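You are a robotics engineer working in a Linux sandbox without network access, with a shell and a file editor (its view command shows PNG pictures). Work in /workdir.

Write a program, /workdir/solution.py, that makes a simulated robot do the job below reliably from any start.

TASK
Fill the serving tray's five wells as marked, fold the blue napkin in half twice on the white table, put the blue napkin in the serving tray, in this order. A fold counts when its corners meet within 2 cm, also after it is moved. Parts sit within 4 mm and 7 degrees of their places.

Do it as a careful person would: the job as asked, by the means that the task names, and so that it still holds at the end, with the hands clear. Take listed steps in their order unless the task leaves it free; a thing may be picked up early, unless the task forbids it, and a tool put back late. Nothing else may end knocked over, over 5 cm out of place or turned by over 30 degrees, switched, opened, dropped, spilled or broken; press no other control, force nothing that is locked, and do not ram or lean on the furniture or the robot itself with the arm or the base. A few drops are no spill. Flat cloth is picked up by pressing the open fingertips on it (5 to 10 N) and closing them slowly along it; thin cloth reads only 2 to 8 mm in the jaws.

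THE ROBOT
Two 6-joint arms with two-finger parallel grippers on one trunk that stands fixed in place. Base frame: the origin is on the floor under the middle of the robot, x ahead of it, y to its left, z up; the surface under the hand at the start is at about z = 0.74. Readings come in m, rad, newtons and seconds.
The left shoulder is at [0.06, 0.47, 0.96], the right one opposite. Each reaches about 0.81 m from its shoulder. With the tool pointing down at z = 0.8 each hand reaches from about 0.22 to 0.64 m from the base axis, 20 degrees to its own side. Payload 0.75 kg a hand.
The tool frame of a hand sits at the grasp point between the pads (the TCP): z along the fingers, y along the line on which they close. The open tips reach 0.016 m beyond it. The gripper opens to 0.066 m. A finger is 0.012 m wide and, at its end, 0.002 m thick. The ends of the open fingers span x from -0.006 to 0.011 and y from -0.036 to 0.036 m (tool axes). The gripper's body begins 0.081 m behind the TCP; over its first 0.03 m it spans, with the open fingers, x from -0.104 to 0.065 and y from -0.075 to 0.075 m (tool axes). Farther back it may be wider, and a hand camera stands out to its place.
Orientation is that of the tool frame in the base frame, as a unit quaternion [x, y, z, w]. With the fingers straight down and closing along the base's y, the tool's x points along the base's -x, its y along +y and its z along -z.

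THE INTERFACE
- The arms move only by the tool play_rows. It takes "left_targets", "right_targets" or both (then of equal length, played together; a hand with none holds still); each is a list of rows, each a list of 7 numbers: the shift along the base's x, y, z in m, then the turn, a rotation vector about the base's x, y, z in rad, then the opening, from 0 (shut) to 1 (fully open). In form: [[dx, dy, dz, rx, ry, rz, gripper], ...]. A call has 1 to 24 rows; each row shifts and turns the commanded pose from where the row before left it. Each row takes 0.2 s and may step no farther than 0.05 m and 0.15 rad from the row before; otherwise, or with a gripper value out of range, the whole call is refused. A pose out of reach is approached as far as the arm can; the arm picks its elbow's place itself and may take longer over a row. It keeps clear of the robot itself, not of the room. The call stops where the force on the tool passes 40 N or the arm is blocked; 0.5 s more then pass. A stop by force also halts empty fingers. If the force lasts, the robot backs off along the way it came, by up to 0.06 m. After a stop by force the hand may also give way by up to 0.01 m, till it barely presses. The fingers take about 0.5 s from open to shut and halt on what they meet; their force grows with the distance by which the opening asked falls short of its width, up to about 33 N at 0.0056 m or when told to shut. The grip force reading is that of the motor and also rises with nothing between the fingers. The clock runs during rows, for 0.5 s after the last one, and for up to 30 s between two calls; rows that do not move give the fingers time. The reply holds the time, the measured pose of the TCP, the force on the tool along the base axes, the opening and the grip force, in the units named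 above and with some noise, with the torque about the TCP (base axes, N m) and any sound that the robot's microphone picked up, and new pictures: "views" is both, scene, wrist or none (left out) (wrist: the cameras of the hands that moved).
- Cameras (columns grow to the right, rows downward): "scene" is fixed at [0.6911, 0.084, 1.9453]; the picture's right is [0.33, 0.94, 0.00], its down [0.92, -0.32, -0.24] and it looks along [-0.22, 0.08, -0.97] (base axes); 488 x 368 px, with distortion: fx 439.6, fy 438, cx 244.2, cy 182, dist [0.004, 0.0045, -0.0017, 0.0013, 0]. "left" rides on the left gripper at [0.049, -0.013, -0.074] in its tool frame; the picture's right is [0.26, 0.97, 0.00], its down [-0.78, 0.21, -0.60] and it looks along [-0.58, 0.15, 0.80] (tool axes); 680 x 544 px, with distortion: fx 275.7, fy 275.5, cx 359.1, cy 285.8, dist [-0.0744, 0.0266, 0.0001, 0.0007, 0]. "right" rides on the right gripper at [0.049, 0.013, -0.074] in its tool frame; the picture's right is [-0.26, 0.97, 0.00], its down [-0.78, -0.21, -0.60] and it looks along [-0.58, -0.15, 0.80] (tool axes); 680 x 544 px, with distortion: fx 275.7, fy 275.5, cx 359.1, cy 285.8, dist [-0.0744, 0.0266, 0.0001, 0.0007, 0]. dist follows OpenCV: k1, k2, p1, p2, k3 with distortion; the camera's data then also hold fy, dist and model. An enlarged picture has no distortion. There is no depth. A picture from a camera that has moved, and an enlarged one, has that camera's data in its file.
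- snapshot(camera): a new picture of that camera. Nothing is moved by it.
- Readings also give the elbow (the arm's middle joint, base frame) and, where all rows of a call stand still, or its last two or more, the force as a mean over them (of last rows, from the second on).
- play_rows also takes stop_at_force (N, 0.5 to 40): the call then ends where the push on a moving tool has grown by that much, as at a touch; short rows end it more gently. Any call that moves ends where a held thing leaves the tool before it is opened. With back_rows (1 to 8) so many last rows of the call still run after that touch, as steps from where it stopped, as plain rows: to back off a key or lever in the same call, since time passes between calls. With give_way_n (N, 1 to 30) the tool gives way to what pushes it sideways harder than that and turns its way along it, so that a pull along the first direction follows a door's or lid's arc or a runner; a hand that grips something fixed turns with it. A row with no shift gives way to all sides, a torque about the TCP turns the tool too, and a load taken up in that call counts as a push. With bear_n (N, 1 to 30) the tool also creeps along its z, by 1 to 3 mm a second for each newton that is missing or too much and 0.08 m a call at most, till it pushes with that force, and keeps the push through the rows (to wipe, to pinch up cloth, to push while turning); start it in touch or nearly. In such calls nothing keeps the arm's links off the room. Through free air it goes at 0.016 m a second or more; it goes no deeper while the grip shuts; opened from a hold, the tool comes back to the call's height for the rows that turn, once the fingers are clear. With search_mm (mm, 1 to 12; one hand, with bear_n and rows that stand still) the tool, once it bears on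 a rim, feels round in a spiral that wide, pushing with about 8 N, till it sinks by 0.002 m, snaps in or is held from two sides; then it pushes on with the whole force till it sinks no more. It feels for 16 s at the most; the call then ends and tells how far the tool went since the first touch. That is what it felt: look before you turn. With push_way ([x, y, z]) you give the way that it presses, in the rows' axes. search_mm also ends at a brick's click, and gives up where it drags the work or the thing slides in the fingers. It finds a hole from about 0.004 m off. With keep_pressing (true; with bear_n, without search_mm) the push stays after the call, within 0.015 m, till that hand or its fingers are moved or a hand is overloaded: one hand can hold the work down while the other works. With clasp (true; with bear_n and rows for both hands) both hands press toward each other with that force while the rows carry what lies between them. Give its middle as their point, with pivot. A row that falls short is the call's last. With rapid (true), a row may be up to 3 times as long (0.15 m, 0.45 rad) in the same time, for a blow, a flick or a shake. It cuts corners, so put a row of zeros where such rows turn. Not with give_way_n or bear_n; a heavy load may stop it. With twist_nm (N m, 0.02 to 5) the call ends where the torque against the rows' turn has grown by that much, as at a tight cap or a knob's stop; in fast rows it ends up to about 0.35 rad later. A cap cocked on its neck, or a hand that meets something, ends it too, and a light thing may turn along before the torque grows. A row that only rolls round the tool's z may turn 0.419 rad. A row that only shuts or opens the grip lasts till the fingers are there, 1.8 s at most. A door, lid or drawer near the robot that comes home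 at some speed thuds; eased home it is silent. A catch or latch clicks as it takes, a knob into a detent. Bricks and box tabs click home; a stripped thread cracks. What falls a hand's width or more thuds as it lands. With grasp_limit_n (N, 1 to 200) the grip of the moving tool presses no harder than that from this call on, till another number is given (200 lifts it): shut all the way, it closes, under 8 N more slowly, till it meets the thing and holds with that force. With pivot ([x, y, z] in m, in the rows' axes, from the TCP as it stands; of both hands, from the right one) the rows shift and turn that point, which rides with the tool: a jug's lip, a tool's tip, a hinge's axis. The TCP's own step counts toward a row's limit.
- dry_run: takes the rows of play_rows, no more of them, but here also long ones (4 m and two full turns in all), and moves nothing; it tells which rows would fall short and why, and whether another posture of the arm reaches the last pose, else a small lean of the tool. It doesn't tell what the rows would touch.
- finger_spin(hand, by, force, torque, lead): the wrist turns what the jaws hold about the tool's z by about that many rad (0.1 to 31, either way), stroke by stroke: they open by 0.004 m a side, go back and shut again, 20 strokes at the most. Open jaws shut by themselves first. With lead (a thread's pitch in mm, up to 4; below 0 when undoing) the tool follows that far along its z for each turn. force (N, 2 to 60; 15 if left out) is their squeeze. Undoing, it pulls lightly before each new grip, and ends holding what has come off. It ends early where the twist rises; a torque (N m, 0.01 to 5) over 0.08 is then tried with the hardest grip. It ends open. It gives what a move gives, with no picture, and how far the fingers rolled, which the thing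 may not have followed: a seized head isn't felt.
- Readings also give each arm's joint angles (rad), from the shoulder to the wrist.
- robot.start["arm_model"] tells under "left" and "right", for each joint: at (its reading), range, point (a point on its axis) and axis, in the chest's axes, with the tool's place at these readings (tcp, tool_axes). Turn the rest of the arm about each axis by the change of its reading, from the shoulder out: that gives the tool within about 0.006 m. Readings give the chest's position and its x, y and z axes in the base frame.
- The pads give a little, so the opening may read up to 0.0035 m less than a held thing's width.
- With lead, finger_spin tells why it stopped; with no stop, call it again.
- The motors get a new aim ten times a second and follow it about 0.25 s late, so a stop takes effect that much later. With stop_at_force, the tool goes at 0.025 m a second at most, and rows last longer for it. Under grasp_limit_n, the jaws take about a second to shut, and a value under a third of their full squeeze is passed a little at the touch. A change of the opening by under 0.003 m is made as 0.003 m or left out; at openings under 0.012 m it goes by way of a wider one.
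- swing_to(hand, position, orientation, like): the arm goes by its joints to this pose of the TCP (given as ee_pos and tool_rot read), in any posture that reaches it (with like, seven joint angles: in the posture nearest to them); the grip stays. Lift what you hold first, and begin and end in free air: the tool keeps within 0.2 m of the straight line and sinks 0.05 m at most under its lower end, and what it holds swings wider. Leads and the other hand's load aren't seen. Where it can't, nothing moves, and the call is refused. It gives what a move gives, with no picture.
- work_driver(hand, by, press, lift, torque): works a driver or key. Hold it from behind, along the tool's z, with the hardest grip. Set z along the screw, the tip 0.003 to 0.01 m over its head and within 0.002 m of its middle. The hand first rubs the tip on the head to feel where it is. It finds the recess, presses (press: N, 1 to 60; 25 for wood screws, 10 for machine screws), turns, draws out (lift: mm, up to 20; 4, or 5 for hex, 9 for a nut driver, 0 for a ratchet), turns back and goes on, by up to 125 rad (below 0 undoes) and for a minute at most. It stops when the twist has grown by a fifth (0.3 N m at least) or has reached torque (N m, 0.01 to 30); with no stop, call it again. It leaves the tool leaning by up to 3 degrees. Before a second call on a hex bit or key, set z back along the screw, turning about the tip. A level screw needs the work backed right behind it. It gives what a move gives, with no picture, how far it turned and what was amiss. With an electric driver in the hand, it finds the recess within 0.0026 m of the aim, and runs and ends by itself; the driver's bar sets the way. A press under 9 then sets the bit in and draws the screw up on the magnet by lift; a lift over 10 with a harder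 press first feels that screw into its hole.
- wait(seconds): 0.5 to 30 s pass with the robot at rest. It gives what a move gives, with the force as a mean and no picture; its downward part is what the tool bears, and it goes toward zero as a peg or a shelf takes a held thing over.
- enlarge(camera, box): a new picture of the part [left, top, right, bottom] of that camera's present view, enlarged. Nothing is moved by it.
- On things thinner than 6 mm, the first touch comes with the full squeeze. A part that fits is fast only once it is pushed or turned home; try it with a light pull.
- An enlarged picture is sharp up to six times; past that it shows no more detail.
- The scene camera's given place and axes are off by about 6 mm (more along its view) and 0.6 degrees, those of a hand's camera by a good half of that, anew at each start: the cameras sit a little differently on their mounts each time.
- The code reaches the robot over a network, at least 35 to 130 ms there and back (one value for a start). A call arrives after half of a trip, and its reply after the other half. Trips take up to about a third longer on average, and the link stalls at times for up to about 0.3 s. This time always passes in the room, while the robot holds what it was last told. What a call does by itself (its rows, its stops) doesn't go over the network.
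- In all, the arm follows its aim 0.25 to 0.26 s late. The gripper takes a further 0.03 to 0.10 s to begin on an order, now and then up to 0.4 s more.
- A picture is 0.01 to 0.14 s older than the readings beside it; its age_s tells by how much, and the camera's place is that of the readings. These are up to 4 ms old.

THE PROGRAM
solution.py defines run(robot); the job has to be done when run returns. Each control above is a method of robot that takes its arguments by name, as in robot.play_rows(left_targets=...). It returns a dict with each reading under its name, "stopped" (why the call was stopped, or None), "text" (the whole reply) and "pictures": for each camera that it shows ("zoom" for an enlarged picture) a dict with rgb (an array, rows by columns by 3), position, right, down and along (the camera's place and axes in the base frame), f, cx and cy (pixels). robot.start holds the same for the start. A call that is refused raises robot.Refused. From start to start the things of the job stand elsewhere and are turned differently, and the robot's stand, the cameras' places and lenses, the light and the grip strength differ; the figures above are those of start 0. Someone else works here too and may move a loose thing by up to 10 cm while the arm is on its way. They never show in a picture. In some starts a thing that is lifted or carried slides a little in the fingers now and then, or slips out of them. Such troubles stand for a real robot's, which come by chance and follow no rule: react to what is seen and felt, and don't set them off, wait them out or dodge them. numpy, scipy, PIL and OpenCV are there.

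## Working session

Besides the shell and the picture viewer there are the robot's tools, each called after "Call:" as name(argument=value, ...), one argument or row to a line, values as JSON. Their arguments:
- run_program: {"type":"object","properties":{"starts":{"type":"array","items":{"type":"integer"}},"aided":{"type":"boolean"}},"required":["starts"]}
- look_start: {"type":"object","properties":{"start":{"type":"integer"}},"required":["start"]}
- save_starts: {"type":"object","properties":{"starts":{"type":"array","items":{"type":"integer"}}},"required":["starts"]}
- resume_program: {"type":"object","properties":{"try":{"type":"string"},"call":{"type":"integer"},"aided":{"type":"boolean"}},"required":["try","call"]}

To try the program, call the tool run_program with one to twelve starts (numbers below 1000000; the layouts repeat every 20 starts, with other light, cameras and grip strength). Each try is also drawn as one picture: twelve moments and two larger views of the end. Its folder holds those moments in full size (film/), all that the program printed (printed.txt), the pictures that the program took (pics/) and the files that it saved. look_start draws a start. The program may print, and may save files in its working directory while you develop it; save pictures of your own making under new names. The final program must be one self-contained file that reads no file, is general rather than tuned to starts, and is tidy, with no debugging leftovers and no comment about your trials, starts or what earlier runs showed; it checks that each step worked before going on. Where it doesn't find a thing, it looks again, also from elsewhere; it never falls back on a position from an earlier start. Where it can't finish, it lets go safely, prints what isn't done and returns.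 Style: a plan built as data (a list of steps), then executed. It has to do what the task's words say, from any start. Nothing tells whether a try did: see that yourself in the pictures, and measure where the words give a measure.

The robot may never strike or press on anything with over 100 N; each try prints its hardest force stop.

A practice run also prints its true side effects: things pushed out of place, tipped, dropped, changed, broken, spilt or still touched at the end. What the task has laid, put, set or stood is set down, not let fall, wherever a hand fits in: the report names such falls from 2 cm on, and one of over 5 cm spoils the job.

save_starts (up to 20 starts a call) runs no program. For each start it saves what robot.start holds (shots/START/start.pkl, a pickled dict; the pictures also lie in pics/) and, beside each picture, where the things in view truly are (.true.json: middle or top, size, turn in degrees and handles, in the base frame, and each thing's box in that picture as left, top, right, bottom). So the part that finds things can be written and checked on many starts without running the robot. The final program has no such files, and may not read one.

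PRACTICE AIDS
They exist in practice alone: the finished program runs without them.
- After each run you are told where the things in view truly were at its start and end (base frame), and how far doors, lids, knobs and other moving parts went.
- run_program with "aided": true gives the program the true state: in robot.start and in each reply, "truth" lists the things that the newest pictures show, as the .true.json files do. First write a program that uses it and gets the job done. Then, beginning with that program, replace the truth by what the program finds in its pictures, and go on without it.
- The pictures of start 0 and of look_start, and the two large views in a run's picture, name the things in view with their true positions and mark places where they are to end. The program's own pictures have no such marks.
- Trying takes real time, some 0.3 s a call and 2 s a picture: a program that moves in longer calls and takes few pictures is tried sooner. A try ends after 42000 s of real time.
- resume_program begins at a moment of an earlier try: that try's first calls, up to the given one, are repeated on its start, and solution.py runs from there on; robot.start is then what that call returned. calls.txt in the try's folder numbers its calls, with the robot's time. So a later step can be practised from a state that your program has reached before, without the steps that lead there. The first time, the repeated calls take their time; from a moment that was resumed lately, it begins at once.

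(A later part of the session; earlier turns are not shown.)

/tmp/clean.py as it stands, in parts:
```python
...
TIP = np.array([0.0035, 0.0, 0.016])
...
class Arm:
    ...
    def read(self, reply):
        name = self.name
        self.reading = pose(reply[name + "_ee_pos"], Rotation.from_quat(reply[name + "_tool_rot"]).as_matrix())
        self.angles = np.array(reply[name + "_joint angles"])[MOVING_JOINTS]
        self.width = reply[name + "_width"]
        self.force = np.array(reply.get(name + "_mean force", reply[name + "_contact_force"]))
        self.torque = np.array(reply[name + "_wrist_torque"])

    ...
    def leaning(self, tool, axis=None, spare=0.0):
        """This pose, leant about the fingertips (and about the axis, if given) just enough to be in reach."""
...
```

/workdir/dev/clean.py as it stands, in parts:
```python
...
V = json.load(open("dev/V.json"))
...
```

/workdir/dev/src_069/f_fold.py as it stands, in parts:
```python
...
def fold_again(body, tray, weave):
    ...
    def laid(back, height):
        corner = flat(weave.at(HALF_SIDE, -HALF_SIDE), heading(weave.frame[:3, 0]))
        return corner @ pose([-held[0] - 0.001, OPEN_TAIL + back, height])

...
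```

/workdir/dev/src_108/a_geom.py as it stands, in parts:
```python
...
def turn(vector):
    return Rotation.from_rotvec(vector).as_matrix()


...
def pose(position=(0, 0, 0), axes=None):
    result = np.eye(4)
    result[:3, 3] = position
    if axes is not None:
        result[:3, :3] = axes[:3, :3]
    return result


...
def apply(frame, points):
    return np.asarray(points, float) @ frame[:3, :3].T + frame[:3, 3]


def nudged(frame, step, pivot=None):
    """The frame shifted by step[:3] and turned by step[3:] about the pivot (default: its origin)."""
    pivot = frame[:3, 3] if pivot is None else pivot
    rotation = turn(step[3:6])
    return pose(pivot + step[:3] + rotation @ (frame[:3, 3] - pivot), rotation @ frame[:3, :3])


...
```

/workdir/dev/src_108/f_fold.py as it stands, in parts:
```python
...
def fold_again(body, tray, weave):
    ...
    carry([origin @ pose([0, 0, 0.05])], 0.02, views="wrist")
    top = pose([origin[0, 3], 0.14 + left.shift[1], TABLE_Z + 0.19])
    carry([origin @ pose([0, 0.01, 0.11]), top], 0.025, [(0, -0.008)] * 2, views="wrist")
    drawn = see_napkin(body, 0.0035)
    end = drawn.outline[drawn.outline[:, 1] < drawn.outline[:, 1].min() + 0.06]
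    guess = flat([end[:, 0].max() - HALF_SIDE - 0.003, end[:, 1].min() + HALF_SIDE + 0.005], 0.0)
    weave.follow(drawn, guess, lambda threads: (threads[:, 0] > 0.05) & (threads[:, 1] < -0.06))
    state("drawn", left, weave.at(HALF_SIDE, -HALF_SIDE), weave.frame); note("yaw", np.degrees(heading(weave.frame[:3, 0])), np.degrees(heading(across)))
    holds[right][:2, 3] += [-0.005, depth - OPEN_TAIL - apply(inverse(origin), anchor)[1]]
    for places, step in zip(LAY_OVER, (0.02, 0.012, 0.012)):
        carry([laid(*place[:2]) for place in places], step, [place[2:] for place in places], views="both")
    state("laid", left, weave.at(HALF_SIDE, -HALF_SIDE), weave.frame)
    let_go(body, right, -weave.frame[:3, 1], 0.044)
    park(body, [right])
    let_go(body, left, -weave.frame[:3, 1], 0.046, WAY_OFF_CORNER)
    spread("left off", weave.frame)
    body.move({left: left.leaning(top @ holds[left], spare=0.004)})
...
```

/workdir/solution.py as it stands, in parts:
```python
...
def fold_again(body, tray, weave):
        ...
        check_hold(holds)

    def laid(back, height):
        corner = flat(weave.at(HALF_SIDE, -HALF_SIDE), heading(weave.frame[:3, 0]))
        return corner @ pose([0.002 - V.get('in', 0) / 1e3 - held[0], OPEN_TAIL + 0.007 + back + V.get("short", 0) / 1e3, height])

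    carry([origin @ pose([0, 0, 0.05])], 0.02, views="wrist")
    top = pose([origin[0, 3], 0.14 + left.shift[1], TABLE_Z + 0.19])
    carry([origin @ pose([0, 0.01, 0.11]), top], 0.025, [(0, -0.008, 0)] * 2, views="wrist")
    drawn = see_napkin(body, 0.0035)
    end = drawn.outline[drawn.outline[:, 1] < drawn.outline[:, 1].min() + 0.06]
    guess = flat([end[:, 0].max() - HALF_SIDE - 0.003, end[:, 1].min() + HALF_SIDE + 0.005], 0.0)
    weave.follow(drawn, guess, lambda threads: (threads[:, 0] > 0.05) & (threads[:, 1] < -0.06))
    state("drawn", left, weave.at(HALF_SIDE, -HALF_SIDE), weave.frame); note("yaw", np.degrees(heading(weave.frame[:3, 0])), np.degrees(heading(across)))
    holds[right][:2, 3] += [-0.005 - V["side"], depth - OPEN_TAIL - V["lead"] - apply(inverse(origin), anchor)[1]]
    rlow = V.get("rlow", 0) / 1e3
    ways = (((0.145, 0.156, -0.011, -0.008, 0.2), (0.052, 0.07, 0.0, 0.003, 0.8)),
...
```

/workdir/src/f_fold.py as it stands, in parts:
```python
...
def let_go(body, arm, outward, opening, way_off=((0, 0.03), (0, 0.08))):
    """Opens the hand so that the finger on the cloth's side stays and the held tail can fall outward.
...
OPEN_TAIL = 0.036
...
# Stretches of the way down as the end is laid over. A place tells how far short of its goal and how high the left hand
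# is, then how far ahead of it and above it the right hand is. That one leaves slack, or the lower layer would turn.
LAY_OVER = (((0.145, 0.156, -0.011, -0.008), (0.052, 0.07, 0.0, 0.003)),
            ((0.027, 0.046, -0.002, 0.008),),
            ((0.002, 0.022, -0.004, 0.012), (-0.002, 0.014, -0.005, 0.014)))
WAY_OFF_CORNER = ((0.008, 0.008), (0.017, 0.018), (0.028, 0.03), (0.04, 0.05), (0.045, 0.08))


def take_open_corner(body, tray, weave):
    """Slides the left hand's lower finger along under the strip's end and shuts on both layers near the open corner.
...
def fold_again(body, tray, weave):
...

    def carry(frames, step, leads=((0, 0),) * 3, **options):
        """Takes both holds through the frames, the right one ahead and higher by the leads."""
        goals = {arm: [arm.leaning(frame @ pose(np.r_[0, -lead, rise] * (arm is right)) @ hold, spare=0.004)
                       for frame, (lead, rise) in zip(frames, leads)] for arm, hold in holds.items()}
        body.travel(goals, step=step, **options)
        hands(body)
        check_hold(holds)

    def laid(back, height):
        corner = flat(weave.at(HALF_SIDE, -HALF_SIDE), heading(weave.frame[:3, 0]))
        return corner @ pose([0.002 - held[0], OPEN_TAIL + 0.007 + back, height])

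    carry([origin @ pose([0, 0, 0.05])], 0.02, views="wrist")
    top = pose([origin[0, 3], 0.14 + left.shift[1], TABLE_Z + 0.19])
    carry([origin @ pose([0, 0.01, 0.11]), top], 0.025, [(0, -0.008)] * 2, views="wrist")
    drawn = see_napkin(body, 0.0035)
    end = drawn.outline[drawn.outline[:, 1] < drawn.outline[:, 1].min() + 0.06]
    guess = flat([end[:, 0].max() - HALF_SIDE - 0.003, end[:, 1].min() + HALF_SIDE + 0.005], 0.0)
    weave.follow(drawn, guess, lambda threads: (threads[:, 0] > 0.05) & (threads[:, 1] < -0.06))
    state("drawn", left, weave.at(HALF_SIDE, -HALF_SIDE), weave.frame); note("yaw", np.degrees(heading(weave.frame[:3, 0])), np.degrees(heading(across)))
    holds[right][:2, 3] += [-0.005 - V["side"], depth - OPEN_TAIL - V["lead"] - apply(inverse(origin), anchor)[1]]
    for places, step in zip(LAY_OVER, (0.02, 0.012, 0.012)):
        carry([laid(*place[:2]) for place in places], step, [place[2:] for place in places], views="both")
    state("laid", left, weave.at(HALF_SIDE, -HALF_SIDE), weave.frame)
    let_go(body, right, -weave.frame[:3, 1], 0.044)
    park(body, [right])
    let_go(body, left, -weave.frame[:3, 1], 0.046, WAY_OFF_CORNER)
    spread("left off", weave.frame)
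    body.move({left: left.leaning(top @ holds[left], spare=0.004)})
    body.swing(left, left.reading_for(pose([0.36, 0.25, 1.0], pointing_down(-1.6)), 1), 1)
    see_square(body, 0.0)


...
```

View /workdir/dev/t.png

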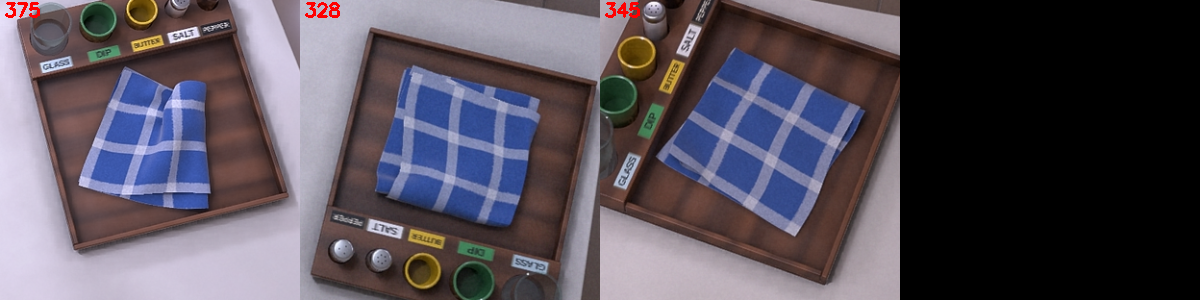

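```bash
cd /workdir && python3 - <<'E'
s=open('src/f_fold.py').read()
def rep(a,b):
    global s
    assert s.count(a)==1,a
    s=s.replace(a,b)
rep('''# is, then how far ahead of it and above it the right hand is. That one leaves slack, or the lower layer would turn.
LAY_OVER = (((0.145, 0.156, -0.011, -0.008), (0.052, 0.07, 0.0, 0.003)),
            ((0.027, 0.046, -0.002, 0.008),),
            ((0.002, 0.022, -0.004, 0.012), (-0.002, 0.014, -0.005, 0.014)))
''','''# is, then how far ahead of it and above it the right hand is. That one leaves slack, or the lower layer would turn.
# Last comes the share of STEEPER by which the left hand has turned, so that the held tail will fall off its finger.
LAY_OVER = (((0.144, 0.156, -0.011, -0.008, 0.2), (0.051, 0.07, 0.0, 0.003, 0.8)),
            ((0.026, 0.046, -0.002, 0.008, 1),),
            ((0.001, 0.022, -0.004, 0.012, 1), (-0.003, 0.014, -0.005, 0.014, 1)))
STEEPER = np.radians([12, -8, -1])
WAY_OFF_CREASE = ((0.01, -0.002), (0.022, -0.002), (0.034, 0.004), (0.044, 0.025), (0.048, 0.07))
''')
rep('''    def carry(frames, step, leads=((0, 0),) * 3, **options):
        """Takes both holds through the frames, the right one ahead and higher by the leads."""
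        goals = {arm: [arm.leaning(frame @ pose(np.r_[0, -lead, rise] * (arm is right)) @ hold, spare=0.004)
                       for frame, (lead, rise) in zip(frames, leads)] for arm, hold in holds.items()}
''','''    def carry(frames, step, changes=((0, 0, 0),), **options):
        """Takes both holds through the frames; at each, the right one is ahead and higher, the left one steeper."""
        goals = {arm: [] for arm in holds}
        for frame, (lead, rise, share) in zip(frames, changes):
            for arm, change in ((right, np.r_[0, -lead, rise, 0, 0, 0]), (left, np.r_[0, 0, 0, share * STEEPER])):
                goals[arm].append(arm.leaning(frame @ nudged(holds[arm], change, apply(holds[arm], TIP)), spare=0.004))
''')
rep("OPEN_TAIL + 0.007 + back, height])","OPEN_TAIL + back, height])")
rep("0.025, [(0, -0.008)] * 2, views","0.025, [(0, -0.008, 0)] * 2, views")
rep('[-0.005 - V["side"], depth - OPEN_TAIL - V["lead"] - apply','[-0.005, depth - OPEN_TAIL - apply')
rep("let_go(body, right, -weave.frame[:3, 1], 0.044)","let_go(body, right, -weave.frame[:3, 1], 0.044, WAY_OFF_CREASE)")
open('src/f_fold.py','w').write(s)
E
grep -n "def nudged" -A6 src/a_geom.py; echo '{}' > dev/V.json; grep -n 'V\[\|V\.get' src/[a-y]_*.py | cut -c1-120; cat dev/clean.py | tail -12; python3 dev/clean.py; diff dev/solution_108.py solution.py; awk 'length>120' solution.py | wc -l; python3 dev/unused.py solution.py
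```

```text
44:def nudged(frame, step, pivot=None):
45-    """The frame shifted by step[:3] and turned by step[3:] about the pivot (default: its origin)."""
46-    pivot = frame[:3, 3] if pivot is None else pivot
47-    rotation = turn(step[3:6])
48-    return pose(pivot + step[:3] + rotation @ (frame[:3, 3] - pivot), rotation @ frame[:3, :3])
49-
50-
for path in sorted(glob.glob("src/[a-y]_*.py")):
    for line in open(path).read().split("\n")[:-1]:
        text = line.strip()
        if re.match(rf'(?:for [^:]*: |if [^:]*: )?(?:{DEV})', text) or text.endswith("#D"): continue
        out.append(re.sub(rf'; (?:{DEV}).*$', '', line))
text = "\n".join(out) + "\n"
text = re.sub(r'V\["(\w+)"\]', lambda m: repr(V[m.group(1)]), text)
text = text.replace("except Trouble as t:", "except Trouble:")
target = sys.argv[1] if len(sys.argv) > 1 else "solution.py"
open(target, "w").write(text)
m = runpy.run_path(target); assert "run" in m
print("clean", len(out), "lines; longest", max(map(len, out)), "; left over:", re.findall(rf'\b(?:{DEV})', text))
clean 2300 lines; longest 120 ; left over: []
2037,2039c2037,2042
< LAY_OVER = (((0.145, 0.156, -0.011, -0.008), (0.052, 0.07, 0.0, 0.003)),
<             ((0.027, 0.046, -0.002, 0.008),),
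<             ((0.002, 0.022, -0.004, 0.012), (-0.002, 0.014, -0.005, 0.014)))
---
> # Last comes the share of STEEPER by which the left hand has turned, so that the held tail will fall off its finger.
> LAY_OVER = (((0.144, 0.156, -0.011, -0.008, 0.2), (0.051, 0.07, 0.0, 0.003, 0.8)),
>             ((0.026, 0.046, -0.002, 0.008, 1),),
>             ((0.001, 0.022, -0.004, 0.012, 1), (-0.003, 0.014, -0.005, 0.014, 1)))
> STEEPER = np.radians([12, -8, -1])
> WAY_OFF_CREASE = ((0.01, -0.002), (0.022, -0.002), (0.034, 0.004), (0.044, 0.025), (0.048, 0.07))
2110,2113c2113,2118
<     def carry(frames, step, leads=((0, 0),) * 3, **options):
<         """Takes both holds through the frames, the right one ahead and higher by the leads."""
<         goals = {arm: [arm.leaning(frame @ pose(np.r_[0, -lead, rise] * (arm is right)) @ hold, spare=0.004)
<                        for frame, (lead, rise) in zip(frames, leads)] for arm, hold in holds.items()}
---
>     def carry(frames, step, changes=((0, 0, 0),), **options):
>         """Takes both holds through the frames; at each, the right one is ahead and higher, the left one steeper."""
>         goals = {arm: [] for arm in holds}
>         for frame, (lead, rise, share) in zip(frames, changes):
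>             for arm, change in ((right, np.r_[0, -lead, rise, 0, 0, 0]), (left, np.r_[0, 0, 0, share * STEEPER])):
>                 goals[arm].append(arm.leaning(frame @ nudged(holds[arm], change, apply(holds[arm], TIP)), spare=0.004))
2119c2124
<         return corner @ pose([0.002 - held[0], OPEN_TAIL + 0.007 + back, height])
---
>         return corner @ pose([0.002 - held[0], OPEN_TAIL + back, height])
2123c2128
<     carry([origin @ pose([0, 0.01, 0.11]), top], 0.025, [(0, -0.008)] * 2, views="wrist")
---
>     carry([origin @ pose([0, 0.01, 0.11]), top], 0.025, [(0, -0.008, 0)] * 2, views="wrist")
2131c2136
<     let_go(body, right, -weave.frame[:3, 1], 0.044)
---
>     let_go(body, right, -weave.frame[:3, 1], 0.044, WAY_OFF_CREASE)
0
unused local take_open_corner tray
unused local fold_again tray
```

```bash
cd /workdir && cp solution.py dev/solution_119.py && rm -rf dev/src_119 && cp -r src dev/src_119 && ls runs | grep -E "start(54[89]|5[5-9][0-9])$"
```

```text
(no output)
```

Call:
run_program(
  starts=[548,549,550,551,552,553,554,555,556,557,558,559],
)

```text
start 548: the program ran to its end; ended at 338 s after 179 calls; force stops 0; side effects: none; picture: runs/119_start548/film.png
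truly, at the start (base frame, m): serving tray middle [0.453, 0.354, 0.756], turned -94.0 degrees; juice glass middle [0.437, 0.27, 0.786], turned -94.0 degrees; green dip pot middle [0.346, 0.321, 0.769], turned -94.0 degrees; yellow butter pot middle [0.352, 0.421, 0.767], turned -94.0 degrees; white salt shaker middle [0.449, 0.45, 0.773], turned -94.0 degrees; black pepper shaker middle [0.444, 0.365, 0.773], turned -94.0 degrees; blue napkin middle [0.424, -0.084, 0.74], its own corners [[0.265, 0.126, 0.741], [0.219, -0.234, 0.741], [0.575, -0.287, 0.741], [0.621, 0.074, 0.741]], 100% lying open; white table top [0.52, 0.08, 0.74], turned -90.0 degrees; serving tray top [0.412, 0.357, 0.746], turned -94.0 degrees
truly, at the end (base frame, m): serving tray middle [0.453, 0.354, 0.756], turned -94.0 degrees; juice glass middle [0.586, 0.458, 0.798], turned -70.0 degrees; green dip pot middle [0.584, 0.389, 0.781], turned -115.0 degrees; yellow butter pot middle [0.58, 0.326, 0.779], turned -116.0 degrees; white salt shaker middle [0.575, 0.274, 0.785], turned -104.0 degrees; black pepper shaker middle [0.574, 0.225, 0.785], turned -92.0 degrees; blue napkin middle [0.41, 0.353, 0.749], its own corners [[0.321, 0.261, 0.749], [0.323, 0.267, 0.747], [0.326, 0.272, 0.748], [0.321, 0.27, 0.748]], 26% lying open; white table top [0.52, 0.08, 0.74], turned -90.0 degrees; serving tray top [0.411, 0.357, 0.746], turned -94.0 degrees; red screw cap middle [0.28, -0.478, 0.757], turned 0.0 degrees; yellow screw cap middle [0.28, -0.543, 0.757], turned 0.0 degrees; blue screw cap middle [0.28, -0.608, 0.757], turned 0.0 degrees; white dripper middle [0.355, -0.503, 0.76], turned 0.0 degrees; white dripper middle [0.355, -0.551, 0.76], turned 0.0 degrees; white dripper middle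 [0.355, -0.599, 0.76], turned 0.0 degrees; dripper stand middle [0.355, -0.575, 0.748], turned -90.0 degrees
Done: find the tray and its parts.
Trying again: the butter pot or the tray has moved.
Done: stand the butter pot in its well.
Done: stand the dip pot in its well.
Done: stand the salt shaker in its well.
Done: stand the pepper shaker in its well.
Done: stand the juice glass in its well.
Done: fold the napkin in half.
Done: take the folded napkin's open corner.
Done: fold the napkin in half again.
Done: lay the napkin in the tray.
Done: see that the salt shaker still stands upright.
Done: see that the pepper shaker still stands upright.
Done: check the filled tray.

start 549: the program ran to its end; ended at 331 s after 174 calls; force stops 0; side effects: none; picture: runs/119_start549/film.png
truly, at the start (base frame, m): serving tray middle [0.446, 0.347, 0.756], turned -91.0 degrees; juice glass middle [0.434, 0.262, 0.786], turned -91.0 degrees; green dip pot middle [0.34, 0.309, 0.769], turned -91.0 degrees; yellow butter pot middle [0.342, 0.409, 0.767], turned -91.0 degrees; white salt shaker middle [0.438, 0.442, 0.773], turned -91.0 degrees; black pepper shaker middle [0.436, 0.357, 0.773], turned -91.0 degrees; blue napkin middle [0.462, -0.107, 0.74], its own corners [[0.293, 0.095, 0.741], [0.264, -0.267, 0.741], [0.623, -0.302, 0.741], [0.651, 0.06, 0.741]], 100% lying open; white table top [0.52, 0.08, 0.74], turned -90.0 degrees; serving tray top [0.405, 0.348, 0.746], turned -91.0 degrees
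truly, at the end (base frame, m): serving tray middle [0.446, 0.347, 0.756], turned -91.0 degrees; juice glass middle [0.578, 0.456, 0.798], turned -66.0 degrees; green dip pot middle [0.576, 0.388, 0.781], turned -126.0 degrees; yellow butter pot middle [0.572, 0.324, 0.779], turned -89.0 degrees; white salt shaker middle [0.573, 0.271, 0.785], turned -104.0 degrees; black pepper shaker middle [0.573, 0.222, 0.785], turned -90.0 degrees; blue napkin middle [0.403, 0.345, 0.749], its own corners [[0.311, 0.255, 0.747], [0.317, 0.257, 0.747], [0.321, 0.263, 0.748], [0.31, 0.266, 0.747]], 26% lying open; white table top [0.52, 0.08, 0.74], turned -90.0 degrees; serving tray top [0.405, 0.348, 0.746], turned -91.0 degrees; red screw cap middle [0.28, -0.478, 0.757], turned 0.0 degrees; yellow screw cap middle [0.28, -0.543, 0.757], turned 0.0 degrees; blue screw cap middle [0.28, -0.608, 0.757], turned 0.0 degrees; white dripper middle [0.355, -0.503, 0.76], turned 0.0 degrees; white dripper middle [0.355, -0.551, 0.76], turned 0.0 degrees; white dripper middle [0.355, -0.599, 0.76], turned 0.0 degrees; dripper stand middle [0.355, -0.575, 0.748], turned -90.0 degrees
Done: find the tray and its parts.
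Done: stand the butter pot in its well.
Done: stand the dip pot in its well.
Done: stand the salt shaker in its well.
Trying again: the pepper shaker or the tray has moved.
Done: stand the pepper shaker in its well.
Done: stand the juice glass in its well.
Done: fold the napkin in half.
Done: take the folded napkin's open corner.
Done: fold the napkin in half again.
Done: lay the napkin in the tray.
Done: see that the salt shaker still stands upright.
Done: see that the pepper shaker still stands upright.
Done: check the filled tray.

start 550: the program ran to its end; ended at 510 s after 291 calls; force stops 0; side effects: none; picture: runs/119_start550/film.png
truly, at the start (base frame, m): serving tray middle [0.608, 0.373, 0.756], turned -12.0 degrees; juice glass middle [0.69, 0.347, 0.786], turned -12.0 degrees; green dip pot middle [0.627, 0.263, 0.769], turned -12.0 degrees; yellow butter pot middle [0.529, 0.283, 0.767], turned -12.0 degrees; white salt shaker middle [0.513, 0.383, 0.773], turned -12.0 degrees; black pepper shaker middle [0.597, 0.366, 0.773], turned -12.0 degrees; blue napkin middle [0.506, -0.069, 0.74], its own corners [[0.336, 0.132, 0.741], [0.309, -0.229, 0.741], [0.667, -0.263, 0.741], [0.695, 0.099, 0.741]], 100% lying open; white table top [0.57, 0.13, 0.74], turned -90.0 degrees; serving tray top [0.6, 0.333, 0.746], turned -12.0 degrees
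truly, at the end (base frame, m): serving tray middle [0.604, 0.372, 0.756], turned -11.0 degrees; juice glass middle [0.519, 0.519, 0.798], turned -1.0 degrees; green dip pot middle [0.586, 0.507, 0.781], turned 2.0 degrees; yellow butter pot middle [0.649, 0.495, 0.779], turned 73.0 degrees; white salt shaker middle [0.7, 0.482, 0.785], turned 33.0 degrees; black pepper shaker middle [0.746, 0.474, 0.785], turned 15.0 degrees; blue napkin middle [0.591, 0.334, 0.749], its own corners [[0.486, 0.266, 0.748], [0.487, 0.274, 0.747], [0.49, 0.276, 0.748], [0.488, 0.275, 0.749]], 26% lying open; white table top [0.57, 0.13, 0.74], turned -90.0 degrees; serving tray top [0.596, 0.332, 0.746], turned -11.0 degrees; yellow screw cap middle [0.33, -0.493, 0.757], turned 0.0 degrees; blue screw cap middle [0.33, -0.558, 0.757], turned 0.0 degrees; red screw cap middle [0.33, -0.428, 0.757], turned 0.0 degrees; green screw cap middle [0.33, -0.623, 0.757], turned 0.0 degrees; white dripper middle [0.405, -0.549, 0.76], turned 0.0 degrees; white dripper middle [0.405, -0.453, 0.76], turned 0.0 degrees; dripper stand middle [0.405, -0.525, 0.748], turned -90.0 degrees
Done: find the tray and its parts.
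Done: stand the butter pot in its well.
Trying again: the dip pot or the tray has moved.
Done: stand the dip pot in its well.
Done: stand the salt shaker in its well.
Trying again: the pepper shaker is caught on the rim.
Trying again: the pepper shaker is caught on the rim.
Trying again: the pepper shaker is caught on the rim.
Done: stand the pepper shaker in its well.
Done: stand the juice glass in its well.
Done: fold the napkin in half.
Done: take the folded napkin's open corner.
Done: fold the napkin in half again.
Done: lay the napkin in the tray.
Done: see that the salt shaker still stands upright.
Done: see that the pepper shaker still stands upright.
Done: check the filled tray.

start 551: the program ran to its end; ended at 350 s after 183 calls; force stops 0; side effects: none; picture: runs/119_start551/film.png
truly, at the start (base frame, m): serving tray middle [0.527, 0.384, 0.756], turned 85.0 degrees; juice glass middle [0.544, 0.468, 0.786], turned 85.0 degrees; green dip pot middle [0.635, 0.415, 0.769], turned 85.0 degrees; yellow butter pot middle [0.627, 0.316, 0.767], turned 85.0 degrees; white salt shaker middle [0.529, 0.289, 0.773], turned 85.0 degrees; black pepper shaker middle [0.536, 0.373, 0.773], turned 85.0 degrees; blue napkin middle [0.467, -0.003, 0.74], its own corners [[0.259, 0.158, 0.741], [0.308, -0.202, 0.741], [0.665, -0.159, 0.741], [0.616, 0.201, 0.741]], 100% lying open; white table top [0.52, 0.18, 0.74], turned -90.0 degrees; serving tray top [0.569, 0.381, 0.746], turned 85.0 degrees
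truly, at the end (base frame, m): serving tray middle [0.527, 0.384, 0.756], turned 85.0 degrees; juice glass middle [0.391, 0.284, 0.798], turned 61.0 degrees; green dip pot middle [0.396, 0.352, 0.781], turned 120.0 degrees; yellow butter pot middle [0.402, 0.414, 0.779], turned 102.0 degrees; white salt shaker middle [0.404, 0.467, 0.785], turned 111.0 degrees; black pepper shaker middle [0.409, 0.514, 0.785], turned 110.0 degrees; blue napkin middle [0.576, 0.381, 0.75], its own corners [[0.653, 0.28, 0.748], [0.655, 0.29, 0.747], [0.649, 0.29, 0.748], [0.644, 0.282, 0.747]], 25% lying open; white table top [0.52, 0.18, 0.74], turned -90.0 degrees; serving tray top [0.569, 0.381, 0.746], turned 85.0 degrees; blue screw cap middle [0.28, -0.508, 0.757], turned 0.0 degrees; yellow screw cap middle [0.28, -0.443, 0.757], turned 0.0 degrees; green screw cap middle [0.28, -0.573, 0.757], turned 0.0 degrees; white dripper middle [0.355, -0.499, 0.76], turned 0.0 degrees; white dripper middle [0.355, -0.451, 0.76], turned 0.0 degrees; red screw cap middle [0.28, -0.378, 0.757], turned 0.0 degrees; white dripper middle [0.355, -0.547, 0.76], turned 0.0 degrees
Done: find the tray and its parts.
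Done: stand the butter pot in its well.
Trying again: the dip pot or the tray has moved.
Done: stand the dip pot in its well.
Done: stand the salt shaker in its well.
Done: stand the pepper shaker in its well.
Done: stand the juice glass in its well.
Done: fold the napkin in half.
Done: take the folded napkin's open corner.
Done: fold the napkin in half again.
Done: lay the napkin in the tray.
Done: see that the salt shaker still stands upright.
Done: see that the pepper shaker still stands upright.
Done: check the filled tray.

start 552: the program ran to its end; ended at 283 s after 154 calls; force stops 0; side effects: none; picture: runs/119_start552/film.png
truly, at the start (base frame, m): serving tray middle [0.477, 0.351, 0.756], turned -92.0 degrees; juice glass middle [0.464, 0.266, 0.786], turned -92.0 degrees; green dip pot middle [0.37, 0.315, 0.769], turned -92.0 degrees; yellow butter pot middle [0.374, 0.415, 0.767], turned -92.0 degrees; white salt shaker middle [0.47, 0.446, 0.773], turned -92.0 degrees; black pepper shaker middle [0.467, 0.361, 0.773], turned -92.0 degrees; blue napkin middle [0.453, -0.127, 0.74], its own corners [[0.232, 0.016, 0.741], [0.311, -0.338, 0.741], [0.664, -0.266, 0.741], [0.585, 0.088, 0.741]], 100% lying open; white table top [0.52, 0.08, 0.74], turned -90.0 degrees; serving tray top [0.435, 0.353, 0.746], turned -92.0 degrees
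truly, at the end (base frame, m): serving tray middle [0.477, 0.351, 0.756], turned -92.0 degrees; juice glass middle [0.608, 0.458, 0.798], turned -69.0 degrees; green dip pot middle [0.607, 0.388, 0.781], turned -91.0 degrees; yellow butter pot middle [0.605, 0.326, 0.779], turned -92.0 degrees; white salt shaker middle [0.601, 0.273, 0.785], turned -89.0 degrees; black pepper shaker middle [0.601, 0.225, 0.785], turned -114.0 degrees; blue napkin middle [0.442, 0.351, 0.749], its own corners [[0.357, 0.262, 0.749], [0.354, 0.259, 0.747], [0.355, 0.268, 0.748], [0.356, 0.271, 0.749]], 26% lying open; white table top [0.52, 0.08, 0.74], turned -90.0 degrees; serving tray top [0.435, 0.353, 0.746], turned -92.0 degrees; yellow screw cap middle [0.28, -0.543, 0.757], turned 0.0 degrees; red screw cap middle [0.28, -0.478, 0.757], turned 0.0 degrees; blue screw cap middle [0.28, -0.608, 0.757], turned 0.0 degrees; white dripper middle [0.355, -0.503, 0.76], turned 0.0 degrees; white dripper middle [0.355, -0.551, 0.76], turned 0.0 degrees; white dripper middle [0.355, -0.599, 0.76], turned 0.0 degrees; dripper stand middle [0.355, -0.575, 0.748], turned -90.0 degrees
Done: find the tray and its parts.
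Done: stand the butter pot in its well.
Done: stand the dip pot in its well.
Done: stand the salt shaker in its well.
Done: stand the pepper shaker in its well.
Done: stand the juice glass in its well.
Done: fold the napkin in half.
Done: take the folded napkin's open corner.
Done: fold the napkin in half again.
Done: lay the napkin in the tray.
Done: see that the salt shaker still stands upright.
Done: see that the pepper shaker still stands upright.
Done: check the filled tray.

start 553: the program ran to its end; ended at 357 s after 175 calls; force stops 0; side effects: none; picture: runs/119_start553/film.png
truly, at the start (base frame, m): serving tray middle [0.611, 0.399, 0.756], turned 2.0 degrees; juice glass middle [0.696, 0.392, 0.786], turned 2.0 degrees; green dip pot middle [0.655, 0.296, 0.769], turned 2.0 degrees; yellow butter pot middle [0.555, 0.292, 0.767], turned 2.0 degrees; white salt shaker middle [0.516, 0.385, 0.773], turned 2.0 degrees; black pepper shaker middle [0.601, 0.388, 0.773], turned 2.0 degrees; blue napkin middle [0.434, -0.015, 0.74], its own corners [[0.254, 0.178, 0.741], [0.245, -0.185, 0.741], [0.605, -0.201, 0.741], [0.614, 0.162, 0.741]], 100% lying open; white table top [0.52, 0.18, 0.74], turned -90.0 degrees; serving tray top [0.612, 0.357, 0.746], turned 2.0 degrees; red screw cap middle [0.28, -0.378, 0.757], turned 0.0 degrees; white dripper middle [0.355, -0.403, 0.76], turned 0.0 degrees
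truly, at the end (base frame, m): serving tray middle [0.611, 0.399, 0.756], turned 2.0 degrees; juice glass middle [0.493, 0.522, 0.798], turned 1.0 degrees; green dip pot middle [0.562, 0.526, 0.781], turned 18.0 degrees; yellow butter pot middle [0.626, 0.528, 0.779], turned 44.0 degrees; white salt shaker middle [0.677, 0.53, 0.785], turned 21.0 degrees; black pepper shaker middle [0.726, 0.53, 0.785], turned 14.0 degrees; blue napkin middle [0.619, 0.348, 0.749], its own corners [[0.547, 0.246, 0.749], [0.544, 0.249, 0.747], [0.544, 0.254, 0.748], [0.547, 0.256, 0.749]], 26% lying open; white table top [0.52, 0.18, 0.74], turned -90.0 degrees; serving tray top [0.612, 0.357, 0.746], turned 2.0 degrees; blue screw cap middle [0.28, -0.508, 0.757], turned 0.0 degrees; yellow screw cap middle [0.28, -0.443, 0.757], turned 0.0 degrees; green screw cap middle [0.28, -0.573, 0.757], turned 0.0 degrees; white dripper middle [0.355, -0.499, 0.76], turned 0.0 degrees; white dripper middle [0.355, -0.547, 0.76], turned 0.0 degrees; white dripper middle [0.355, -0.451, 0.76], turned 0.0 degrees; red screw cap middle [0.28, -0.378, 0.757], turned 0.0 degrees
Done: find the tray and its parts.
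Trying again: the butter pot or the tray has moved.
Done: stand the butter pot in its well.
Done: stand the dip pot in its well.
Done: stand the salt shaker in its well.
Done: stand the pepper shaker in its well.
Done: stand the juice glass in its well.
Done: fold the napkin in half.
Done: take the folded napkin's open corner.
Done: fold the napkin in half again.
Done: lay the napkin in the tray.
Done: see that the salt shaker still stands upright.
Done: see that the pepper shaker still stands upright.
Done: check the filled tray.

start 554: the program ran to its end; ended at 347 s after 185 calls; force stops 0; side effects: none; picture: runs/119_start554/film.png
truly, at the start (base frame, m): serving tray middle [0.528, 0.38, 0.756], turned -174.0 degrees; juice glass middle [0.442, 0.38, 0.786], turned -174.0 degrees; green dip pot middle [0.476, 0.48, 0.769], turned -174.0 degrees; yellow butter pot middle [0.576, 0.491, 0.767], turned -174.0 degrees; white salt shaker middle [0.621, 0.4, 0.773], turned -174.0 degrees; black pepper shaker middle [0.537, 0.391, 0.773], turned -174.0 degrees; blue napkin middle [0.434, -0.046, 0.74], its own corners [[0.232, 0.123, 0.741], [0.268, -0.239, 0.741], [0.627, -0.209, 0.741], [0.59, 0.152, 0.741]], 100% lying open; white table top [0.52, 0.13, 0.74], turned -90.0 degrees; serving tray top [0.523, 0.421, 0.746], turned -174.0 degrees
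truly, at the end (base frame, m): serving tray middle [0.528, 0.38, 0.756], turned -174.0 degrees; juice glass middle [0.653, 0.265, 0.798], turned 174.0 degrees; green dip pot middle [0.584, 0.258, 0.781], turned 150.0 degrees; yellow butter pot middle [0.521, 0.251, 0.779], turned 166.0 degrees; white salt shaker middle [0.468, 0.245, 0.785], turned 161.0 degrees; black pepper shaker middle [0.421, 0.239, 0.785], turned 161.0 degrees; blue napkin middle [0.491, 0.415, 0.749], its own corners [[0.404, 0.314, 0.747], [0.417, 0.325, 0.747], [0.417, 0.327, 0.748], [0.403, 0.327, 0.747]], 26% lying open; white table top [0.52, 0.13, 0.74], turned -90.0 degrees; serving tray top [0.523, 0.421, 0.746], turned -174.0 degrees; yellow screw cap middle [0.28, -0.493, 0.757], turned 0.0 degrees; blue screw cap middle [0.28, -0.558, 0.757], turned 0.0 degrees; red screw cap middle [0.28, -0.428, 0.757], turned 0.0 degrees; white dripper middle [0.355, -0.501, 0.76], turned 0.0 degrees; white dripper middle [0.355, -0.549, 0.76], turned 0.0 degrees; green screw cap middle [0.28, -0.623, 0.757], turned 0.0 degrees; white dripper middle [0.355, -0.453, 0.76], turned 0.0 degrees
Done: find the tray and its parts.
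Trying again: the butter pot or the tray has moved.
Done: stand the butter pot in its well.
Done: stand the dip pot in its well.
Done: stand the salt shaker in its well.
Done: stand the pepper shaker in its well.
Done: stand the juice glass in its well.
Done: fold the napkin in half.
Done: take the folded napkin's open corner.
Done: fold the napkin in half again.
Done: lay the napkin in the tray.
Done: see that the salt shaker still stands upright.
Done: see that the pepper shaker still stands upright.
Done: check the filled tray.

start 555: the program ran to its end; ended at 361 s after 189 calls; force stops 0; side effects: none; picture: runs/119_start555/film.png
truly, at the start (base frame, m): serving tray middle [0.538, 0.354, 0.756], turned 87.0 degrees; juice glass middle [0.553, 0.438, 0.786], turned 87.0 degrees; green dip pot middle [0.645, 0.388, 0.769], turned 87.0 degrees; yellow butter pot middle [0.639, 0.288, 0.767], turned 87.0 degrees; white salt shaker middle [0.543, 0.258, 0.773], turned 87.0 degrees; black pepper shaker middle [0.547, 0.343, 0.773], turned 87.0 degrees; blue napkin middle [0.495, -0.02, 0.74], its own corners [[0.311, 0.169, 0.741], [0.309, -0.194, 0.741], [0.67, -0.203, 0.741], [0.672, 0.161, 0.741]], 100% lying open; white table top [0.57, 0.13, 0.74], turned -90.0 degrees; serving tray top [0.579, 0.351, 0.746], turned 87.0 degrees; red screw cap middle [0.33, -0.428, 0.757], turned 0.0 degrees
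truly, at the end (base frame, m): serving tray middle [0.538, 0.354, 0.756], turned 87.0 degrees; juice glass middle [0.403, 0.25, 0.798], turned 3.0 degrees; green dip pot middle [0.407, 0.317, 0.781], turned 64.0 degrees; yellow butter pot middle [0.41, 0.381, 0.779], turned 106.0 degrees; white salt shaker middle [0.415, 0.433, 0.785], turned 112.0 degrees; black pepper shaker middle [0.416, 0.48, 0.785], turned 124.0 degrees; blue napkin middle [0.589, 0.351, 0.751], its own corners [[0.666, 0.249, 0.748], [0.661, 0.254, 0.747], [0.655, 0.255, 0.748], [0.656, 0.25, 0.748]], 24% lying open; white table top [0.57, 0.13, 0.74], turned -90.0 degrees; serving tray top [0.579, 0.351, 0.746], turned 87.0 degrees; yellow screw cap middle [0.33, -0.493, 0.757], turned 0.0 degrees; red screw cap middle [0.33, -0.428, 0.757], turned 0.0 degrees; blue screw cap middle [0.33, -0.558, 0.757], turned 0.0 degrees; green screw cap middle [0.33, -0.623, 0.757], turned 0.0 degrees; white dripper middle [0.405, -0.501, 0.76], turned 0.0 degrees; white dripper middle [0.405, -0.453, 0.76], turned 0.0 degrees; white dripper middle [0.405, -0.549, 0.76], turned 0.0 degrees
Done: find the tray and its parts.
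Done: stand the butter pot in its well.
Done: stand the dip pot in its well.
Done: stand the salt shaker in its well.
Trying again: the pepper shaker or the tray has moved.
Done: stand the pepper shaker in its well.
Trying again: the juice glass or the tray has moved.
Done: stand the juice glass in its well.
Done: fold the napkin in half.
Done: take the folded napkin's open corner.
Done: fold the napkin in half again.
Done: lay the napkin in the tray.
Done: see that the salt shaker still stands upright.
Done: see that the pepper shaker still stands upright.
Done: check the filled tray.

start 556: the program ran to its end; ended at 376 s after 211 calls; force stops 0; side effects: none; picture: runs/119_start556/film.png
truly, at the start (base frame, m): serving tray middle [0.528, 0.376, 0.756], turned -81.0 degrees; juice glass middle [0.53, 0.291, 0.786], turned -81.0 degrees; green dip pot middle [0.43, 0.321, 0.769], turned -81.0 degrees; yellow butter pot middle [0.415, 0.42, 0.767], turned -81.0 degrees; white salt shaker middle [0.504, 0.469, 0.773], turned -81.0 degrees; black pepper shaker middle [0.516, 0.385, 0.773], turned -81.0 degrees; blue napkin middle [0.451, -0.076, 0.74], its own corners [[0.287, 0.13, 0.741], [0.25, -0.231, 0.741], [0.607, -0.275, 0.741], [0.644, 0.086, 0.741]], 100% lying open; white table top [0.52, 0.13, 0.74], turned -90.0 degrees; serving tray top [0.487, 0.37, 0.746], turned -81.0 degrees
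truly, at the end (base frame, m): serving tray middle [0.528, 0.376, 0.756], turned -82.0 degrees; juice glass middle [0.639, 0.506, 0.798], turned -57.0 degrees; green dip pot middle [0.649, 0.437, 0.781], turned -81.0 degrees; yellow butter pot middle [0.657, 0.376, 0.779], turned 51.0 degrees; white salt shaker middle [0.665, 0.324, 0.785], turned -115.0 degrees; black pepper shaker middle [0.672, 0.275, 0.785], turned -96.0 degrees; blue napkin middle [0.484, 0.369, 0.749], its own corners [[0.41, 0.275, 0.749], [0.41, 0.264, 0.747], [0.41, 0.268, 0.748], [0.409, 0.281, 0.749]], 27% lying open; white table top [0.52, 0.13, 0.74], turned -90.0 degrees; serving tray top [0.487, 0.37, 0.746], turned -82.0 degrees; yellow screw cap middle [0.28, -0.493, 0.757], turned 0.0 degrees; blue screw cap middle [0.28, -0.558, 0.757], turned 0.0 degrees; red screw cap middle [0.28, -0.428, 0.757], turned 0.0 degrees; green screw cap middle [0.28, -0.623, 0.757], turned 0.0 degrees; white dripper middle [0.355, -0.501, 0.76], turned 0.0 degrees; white dripper middle [0.355, -0.549, 0.76], turned 0.0 degrees; white dripper middle [0.355, -0.453, 0.76], turned 0.0 degrees
Done: find the tray and its parts.
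Done: stand the butter pot in its well.
Done: stand the dip pot in its well.
Done: stand the salt shaker in its well.
Trying again: the pepper shaker is caught on the rim.
Done: stand the pepper shaker in its well.
Done: stand the juice glass in its well.
Done: fold the napkin in half.
Done: take the folded napkin's open corner.
Done: fold the napkin in half again.
Done: lay the napkin in the tray.
Done: see that the salt shaker still stands upright.
Done: see that the pepper shaker still stands upright.
Done: check the filled tray.

start 557: the program ran to its end; ended at 392 s after 213 calls; force stops 0; side effects: none; picture: runs/119_start557/film.png
truly, at the start (base frame, m): serving tray middle [0.561, 0.351, 0.756], turned 78.0 degrees; juice glass middle [0.588, 0.432, 0.786], turned 78.0 degrees; green dip pot middle [0.672, 0.369, 0.769], turned 78.0 degrees; yellow butter pot middle [0.652, 0.271, 0.767], turned 78.0 degrees; white salt shaker middle [0.552, 0.256, 0.773], turned 78.0 degrees; black pepper shaker middle [0.569, 0.339, 0.773], turned 78.0 degrees; blue napkin middle [0.495, -0.02, 0.74], its own corners [[0.311, 0.169, 0.741], [0.309, -0.194, 0.741], [0.67, -0.203, 0.741], [0.672, 0.161, 0.741]], 100% lying open; white table top [0.57, 0.13, 0.74], turned -90.0 degrees; serving tray top [0.602, 0.343, 0.746], turned 78.0 degrees
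truly, at the end (base frame, m): serving tray middle [0.563, 0.351, 0.756], turned 78.0 degrees; juice glass middle [0.415, 0.268, 0.798], turned 43.0 degrees; green dip pot middle [0.429, 0.334, 0.781], turned 44.0 degrees; yellow butter pot middle [0.442, 0.396, 0.779], turned 93.0 degrees; white salt shaker middle [0.455, 0.449, 0.785], turned 103.0 degrees; black pepper shaker middle [0.464, 0.494, 0.785], turned 114.0 degrees; blue napkin middle [0.617, 0.344, 0.75], its own corners [[0.685, 0.232, 0.747], [0.684, 0.25, 0.747], [0.682, 0.249, 0.747], [0.674, 0.235, 0.747]], 26% lying open; white table top [0.57, 0.13, 0.74], turned -90.0 degrees; serving tray top [0.604, 0.342, 0.746], turned 78.0 degrees; yellow screw cap middle [0.33, -0.493, 0.757], turned 0.0 degrees; blue screw cap middle [0.33, -0.558, 0.757], turned 0.0 degrees; red screw cap middle [0.33, -0.428, 0.757], turned 0.0 degrees; green screw cap middle [0.33, -0.623, 0.757], turned 0.0 degrees; white dripper middle [0.405, -0.501, 0.76], turned 0.0 degrees; white dripper middle [0.405, -0.549, 0.76], turned 0.0 degrees; dripper stand middle [0.405, -0.525, 0.748], turned -90.0 degrees
Done: find the tray and its parts.
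Trying again: the butter pot or the tray has moved.
Done: stand the butter pot in its well.
Done: stand the dip pot in its well.
Done: stand the salt shaker in its well.
Trying again: the pepper shaker or the tray has moved.
Done: stand the pepper shaker in its well.
Done: stand the juice glass in its well.
Done: fold the napkin in half.
Done: take the folded napkin's open corner.
Done: fold the napkin in half again.
Done: lay the napkin in the tray.
Done: see that the salt shaker still stands upright.
Done: see that the pepper shaker still stands upright.
Done: check the filled tray.

start 558: the program ran to its end; ended at 395 s after 202 calls; force stops 0; side effects: none; picture: runs/119_start558/film.png
truly, at the start (base frame, m): serving tray middle [0.462, 0.382, 0.756], turned -13.0 degrees; juice glass middle [0.543, 0.354, 0.786], turned -13.0 degrees; green dip pot middle [0.478, 0.271, 0.769], turned -13.0 degrees; yellow butter pot middle [0.381, 0.293, 0.767], turned -13.0 degrees; white salt shaker middle [0.367, 0.393, 0.773], turned -13.0 degrees; black pepper shaker middle [0.45, 0.374, 0.773], turned -13.0 degrees; blue napkin middle [0.491, -0.081, 0.74], its own corners [[0.293, 0.093, 0.741], [0.32, -0.269, 0.741], [0.679, -0.249, 0.741], [0.652, 0.113, 0.741]], 100% lying open; white table top [0.57, 0.13, 0.74], turned -90.0 degrees; serving tray top [0.453, 0.342, 0.746], turned -13.0 degrees
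truly, at the end (base frame, m): serving tray middle [0.462, 0.382, 0.756], turned -13.0 degrees; juice glass middle [0.38, 0.531, 0.798], turned 12.0 degrees; green dip pot middle [0.449, 0.516, 0.781], turned 23.0 degrees; yellow butter pot middle [0.509, 0.502, 0.779], turned 12.0 degrees; white salt shaker middle [0.56, 0.491, 0.785], turned -1.0 degrees; black pepper shaker middle [0.609, 0.482, 0.785], turned 1.0 degrees; blue napkin middle [0.458, 0.341, 0.749], its own corners [[0.357, 0.268, 0.749], [0.357, 0.269, 0.747], [0.36, 0.274, 0.748], [0.359, 0.276, 0.748]], 26% lying open; white table top [0.57, 0.13, 0.74], turned -90.0 degrees; serving tray top [0.453, 0.342, 0.746], turned -13.0 degrees; yellow screw cap middle [0.33, -0.493, 0.757], turned 0.0 degrees; red screw cap middle [0.33, -0.428, 0.757], turned 0.0 degrees; blue screw cap middle [0.33, -0.558, 0.757], turned 0.0 degrees; green screw cap middle [0.33, -0.623, 0.757], turned 0.0 degrees; white dripper middle [0.405, -0.501, 0.76], turned 0.0 degrees; white dripper middle [0.405, -0.453, 0.76], turned 0.0 degrees; white dripper middle [0.405, -0.549, 0.76], turned 0.0 degrees
Done: find the tray and its parts.
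Done: stand the butter pot in its well.
Trying again: the dip pot or the tray has moved.
Done: stand the dip pot in its well.
Done: stand the salt shaker in its well.
Done: stand the pepper shaker in its well.
Done: stand the juice glass in its well.
Done: fold the napkin in half.
Done: take the folded napkin's open corner.
Done: fold the napkin in half again.
Done: lay the napkin in the tray.
Done: see that the salt shaker still stands upright.
Done: see that the pepper shaker still stands upright.
Done: check the filled tray.

start 559: the program ran to its end; ended at 403 s after 207 calls; force stops 0; side effects: none; picture: runs/119_start559/film.png
truly, at the start (base frame, m): serving tray middle [0.567, 0.369, 0.756], turned 71.0 degrees; juice glass middle [0.604, 0.446, 0.786], turned 71.0 degrees; green dip pot middle [0.679, 0.372, 0.769], turned 71.0 degrees; yellow butter pot middle [0.646, 0.278, 0.767], turned 71.0 degrees; white salt shaker middle [0.545, 0.276, 0.773], turned 71.0 degrees; black pepper shaker middle [0.573, 0.356, 0.773], turned 71.0 degrees; blue napkin middle [0.527, -0.059, 0.74], its own corners [[0.355, 0.141, 0.741], [0.331, -0.221, 0.741], [0.69, -0.252, 0.741], [0.714, 0.11, 0.741]], 100% lying open; white table top [0.57, 0.13, 0.74], turned -90.0 degrees; serving tray top [0.606, 0.356, 0.746], turned 71.0 degrees
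truly, at the end (base frame, m): serving tray middle [0.567, 0.369, 0.756], turned 71.0 degrees; juice glass middle [0.408, 0.307, 0.798], turned 47.0 degrees; green dip pot middle [0.431, 0.371, 0.781], turned 27.0 degrees; yellow butter pot middle [0.452, 0.431, 0.779], turned 83.0 degrees; white salt shaker middle [0.471, 0.481, 0.785], turned 96.0 degrees; black pepper shaker middle [0.486, 0.524, 0.785], turned 96.0 degrees; blue napkin middle [0.613, 0.356, 0.749], its own corners [[0.668, 0.245, 0.749], [0.672, 0.246, 0.747], [0.668, 0.246, 0.748], [0.66, 0.249, 0.749]], 26% lying open; white table top [0.57, 0.13, 0.74], turned -90.0 degrees; serving tray top [0.606, 0.356, 0.746], turned 71.0 degrees; yellow screw cap middle [0.33, -0.493, 0.757], turned 0.0 degrees; blue screw cap middle [0.33, -0.558, 0.757], turned 0.0 degrees; red screw cap middle [0.33, -0.428, 0.757], turned 0.0 degrees; green screw cap middle [0.33, -0.623, 0.757], turned 0.0 degrees; white dripper middle [0.405, -0.501, 0.76], turned 0.0 degrees; white dripper middle [0.405, -0.549, 0.76], turned 0.0 degrees; dripper stand middle [0.405, -0.525, 0.748], turned -90.0 degrees
Done: find the tray and its parts.
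Trying again: the butter pot or the tray has moved.
Done: stand the butter pot in its well.
Done: stand the dip pot in its well.
Done: stand the salt shaker in its well.
Done: stand the pepper shaker in its well.
Done: stand the juice glass in its well.
Done: fold the napkin in half.
Done: take the folded napkin's open corner.
Done: fold the napkin in half again.
Done: lay the napkin in the tray.
Done: see that the salt shaker still stands upright.
Done: see that the pepper shaker still stands upright.
Done: check the filled tray.
```

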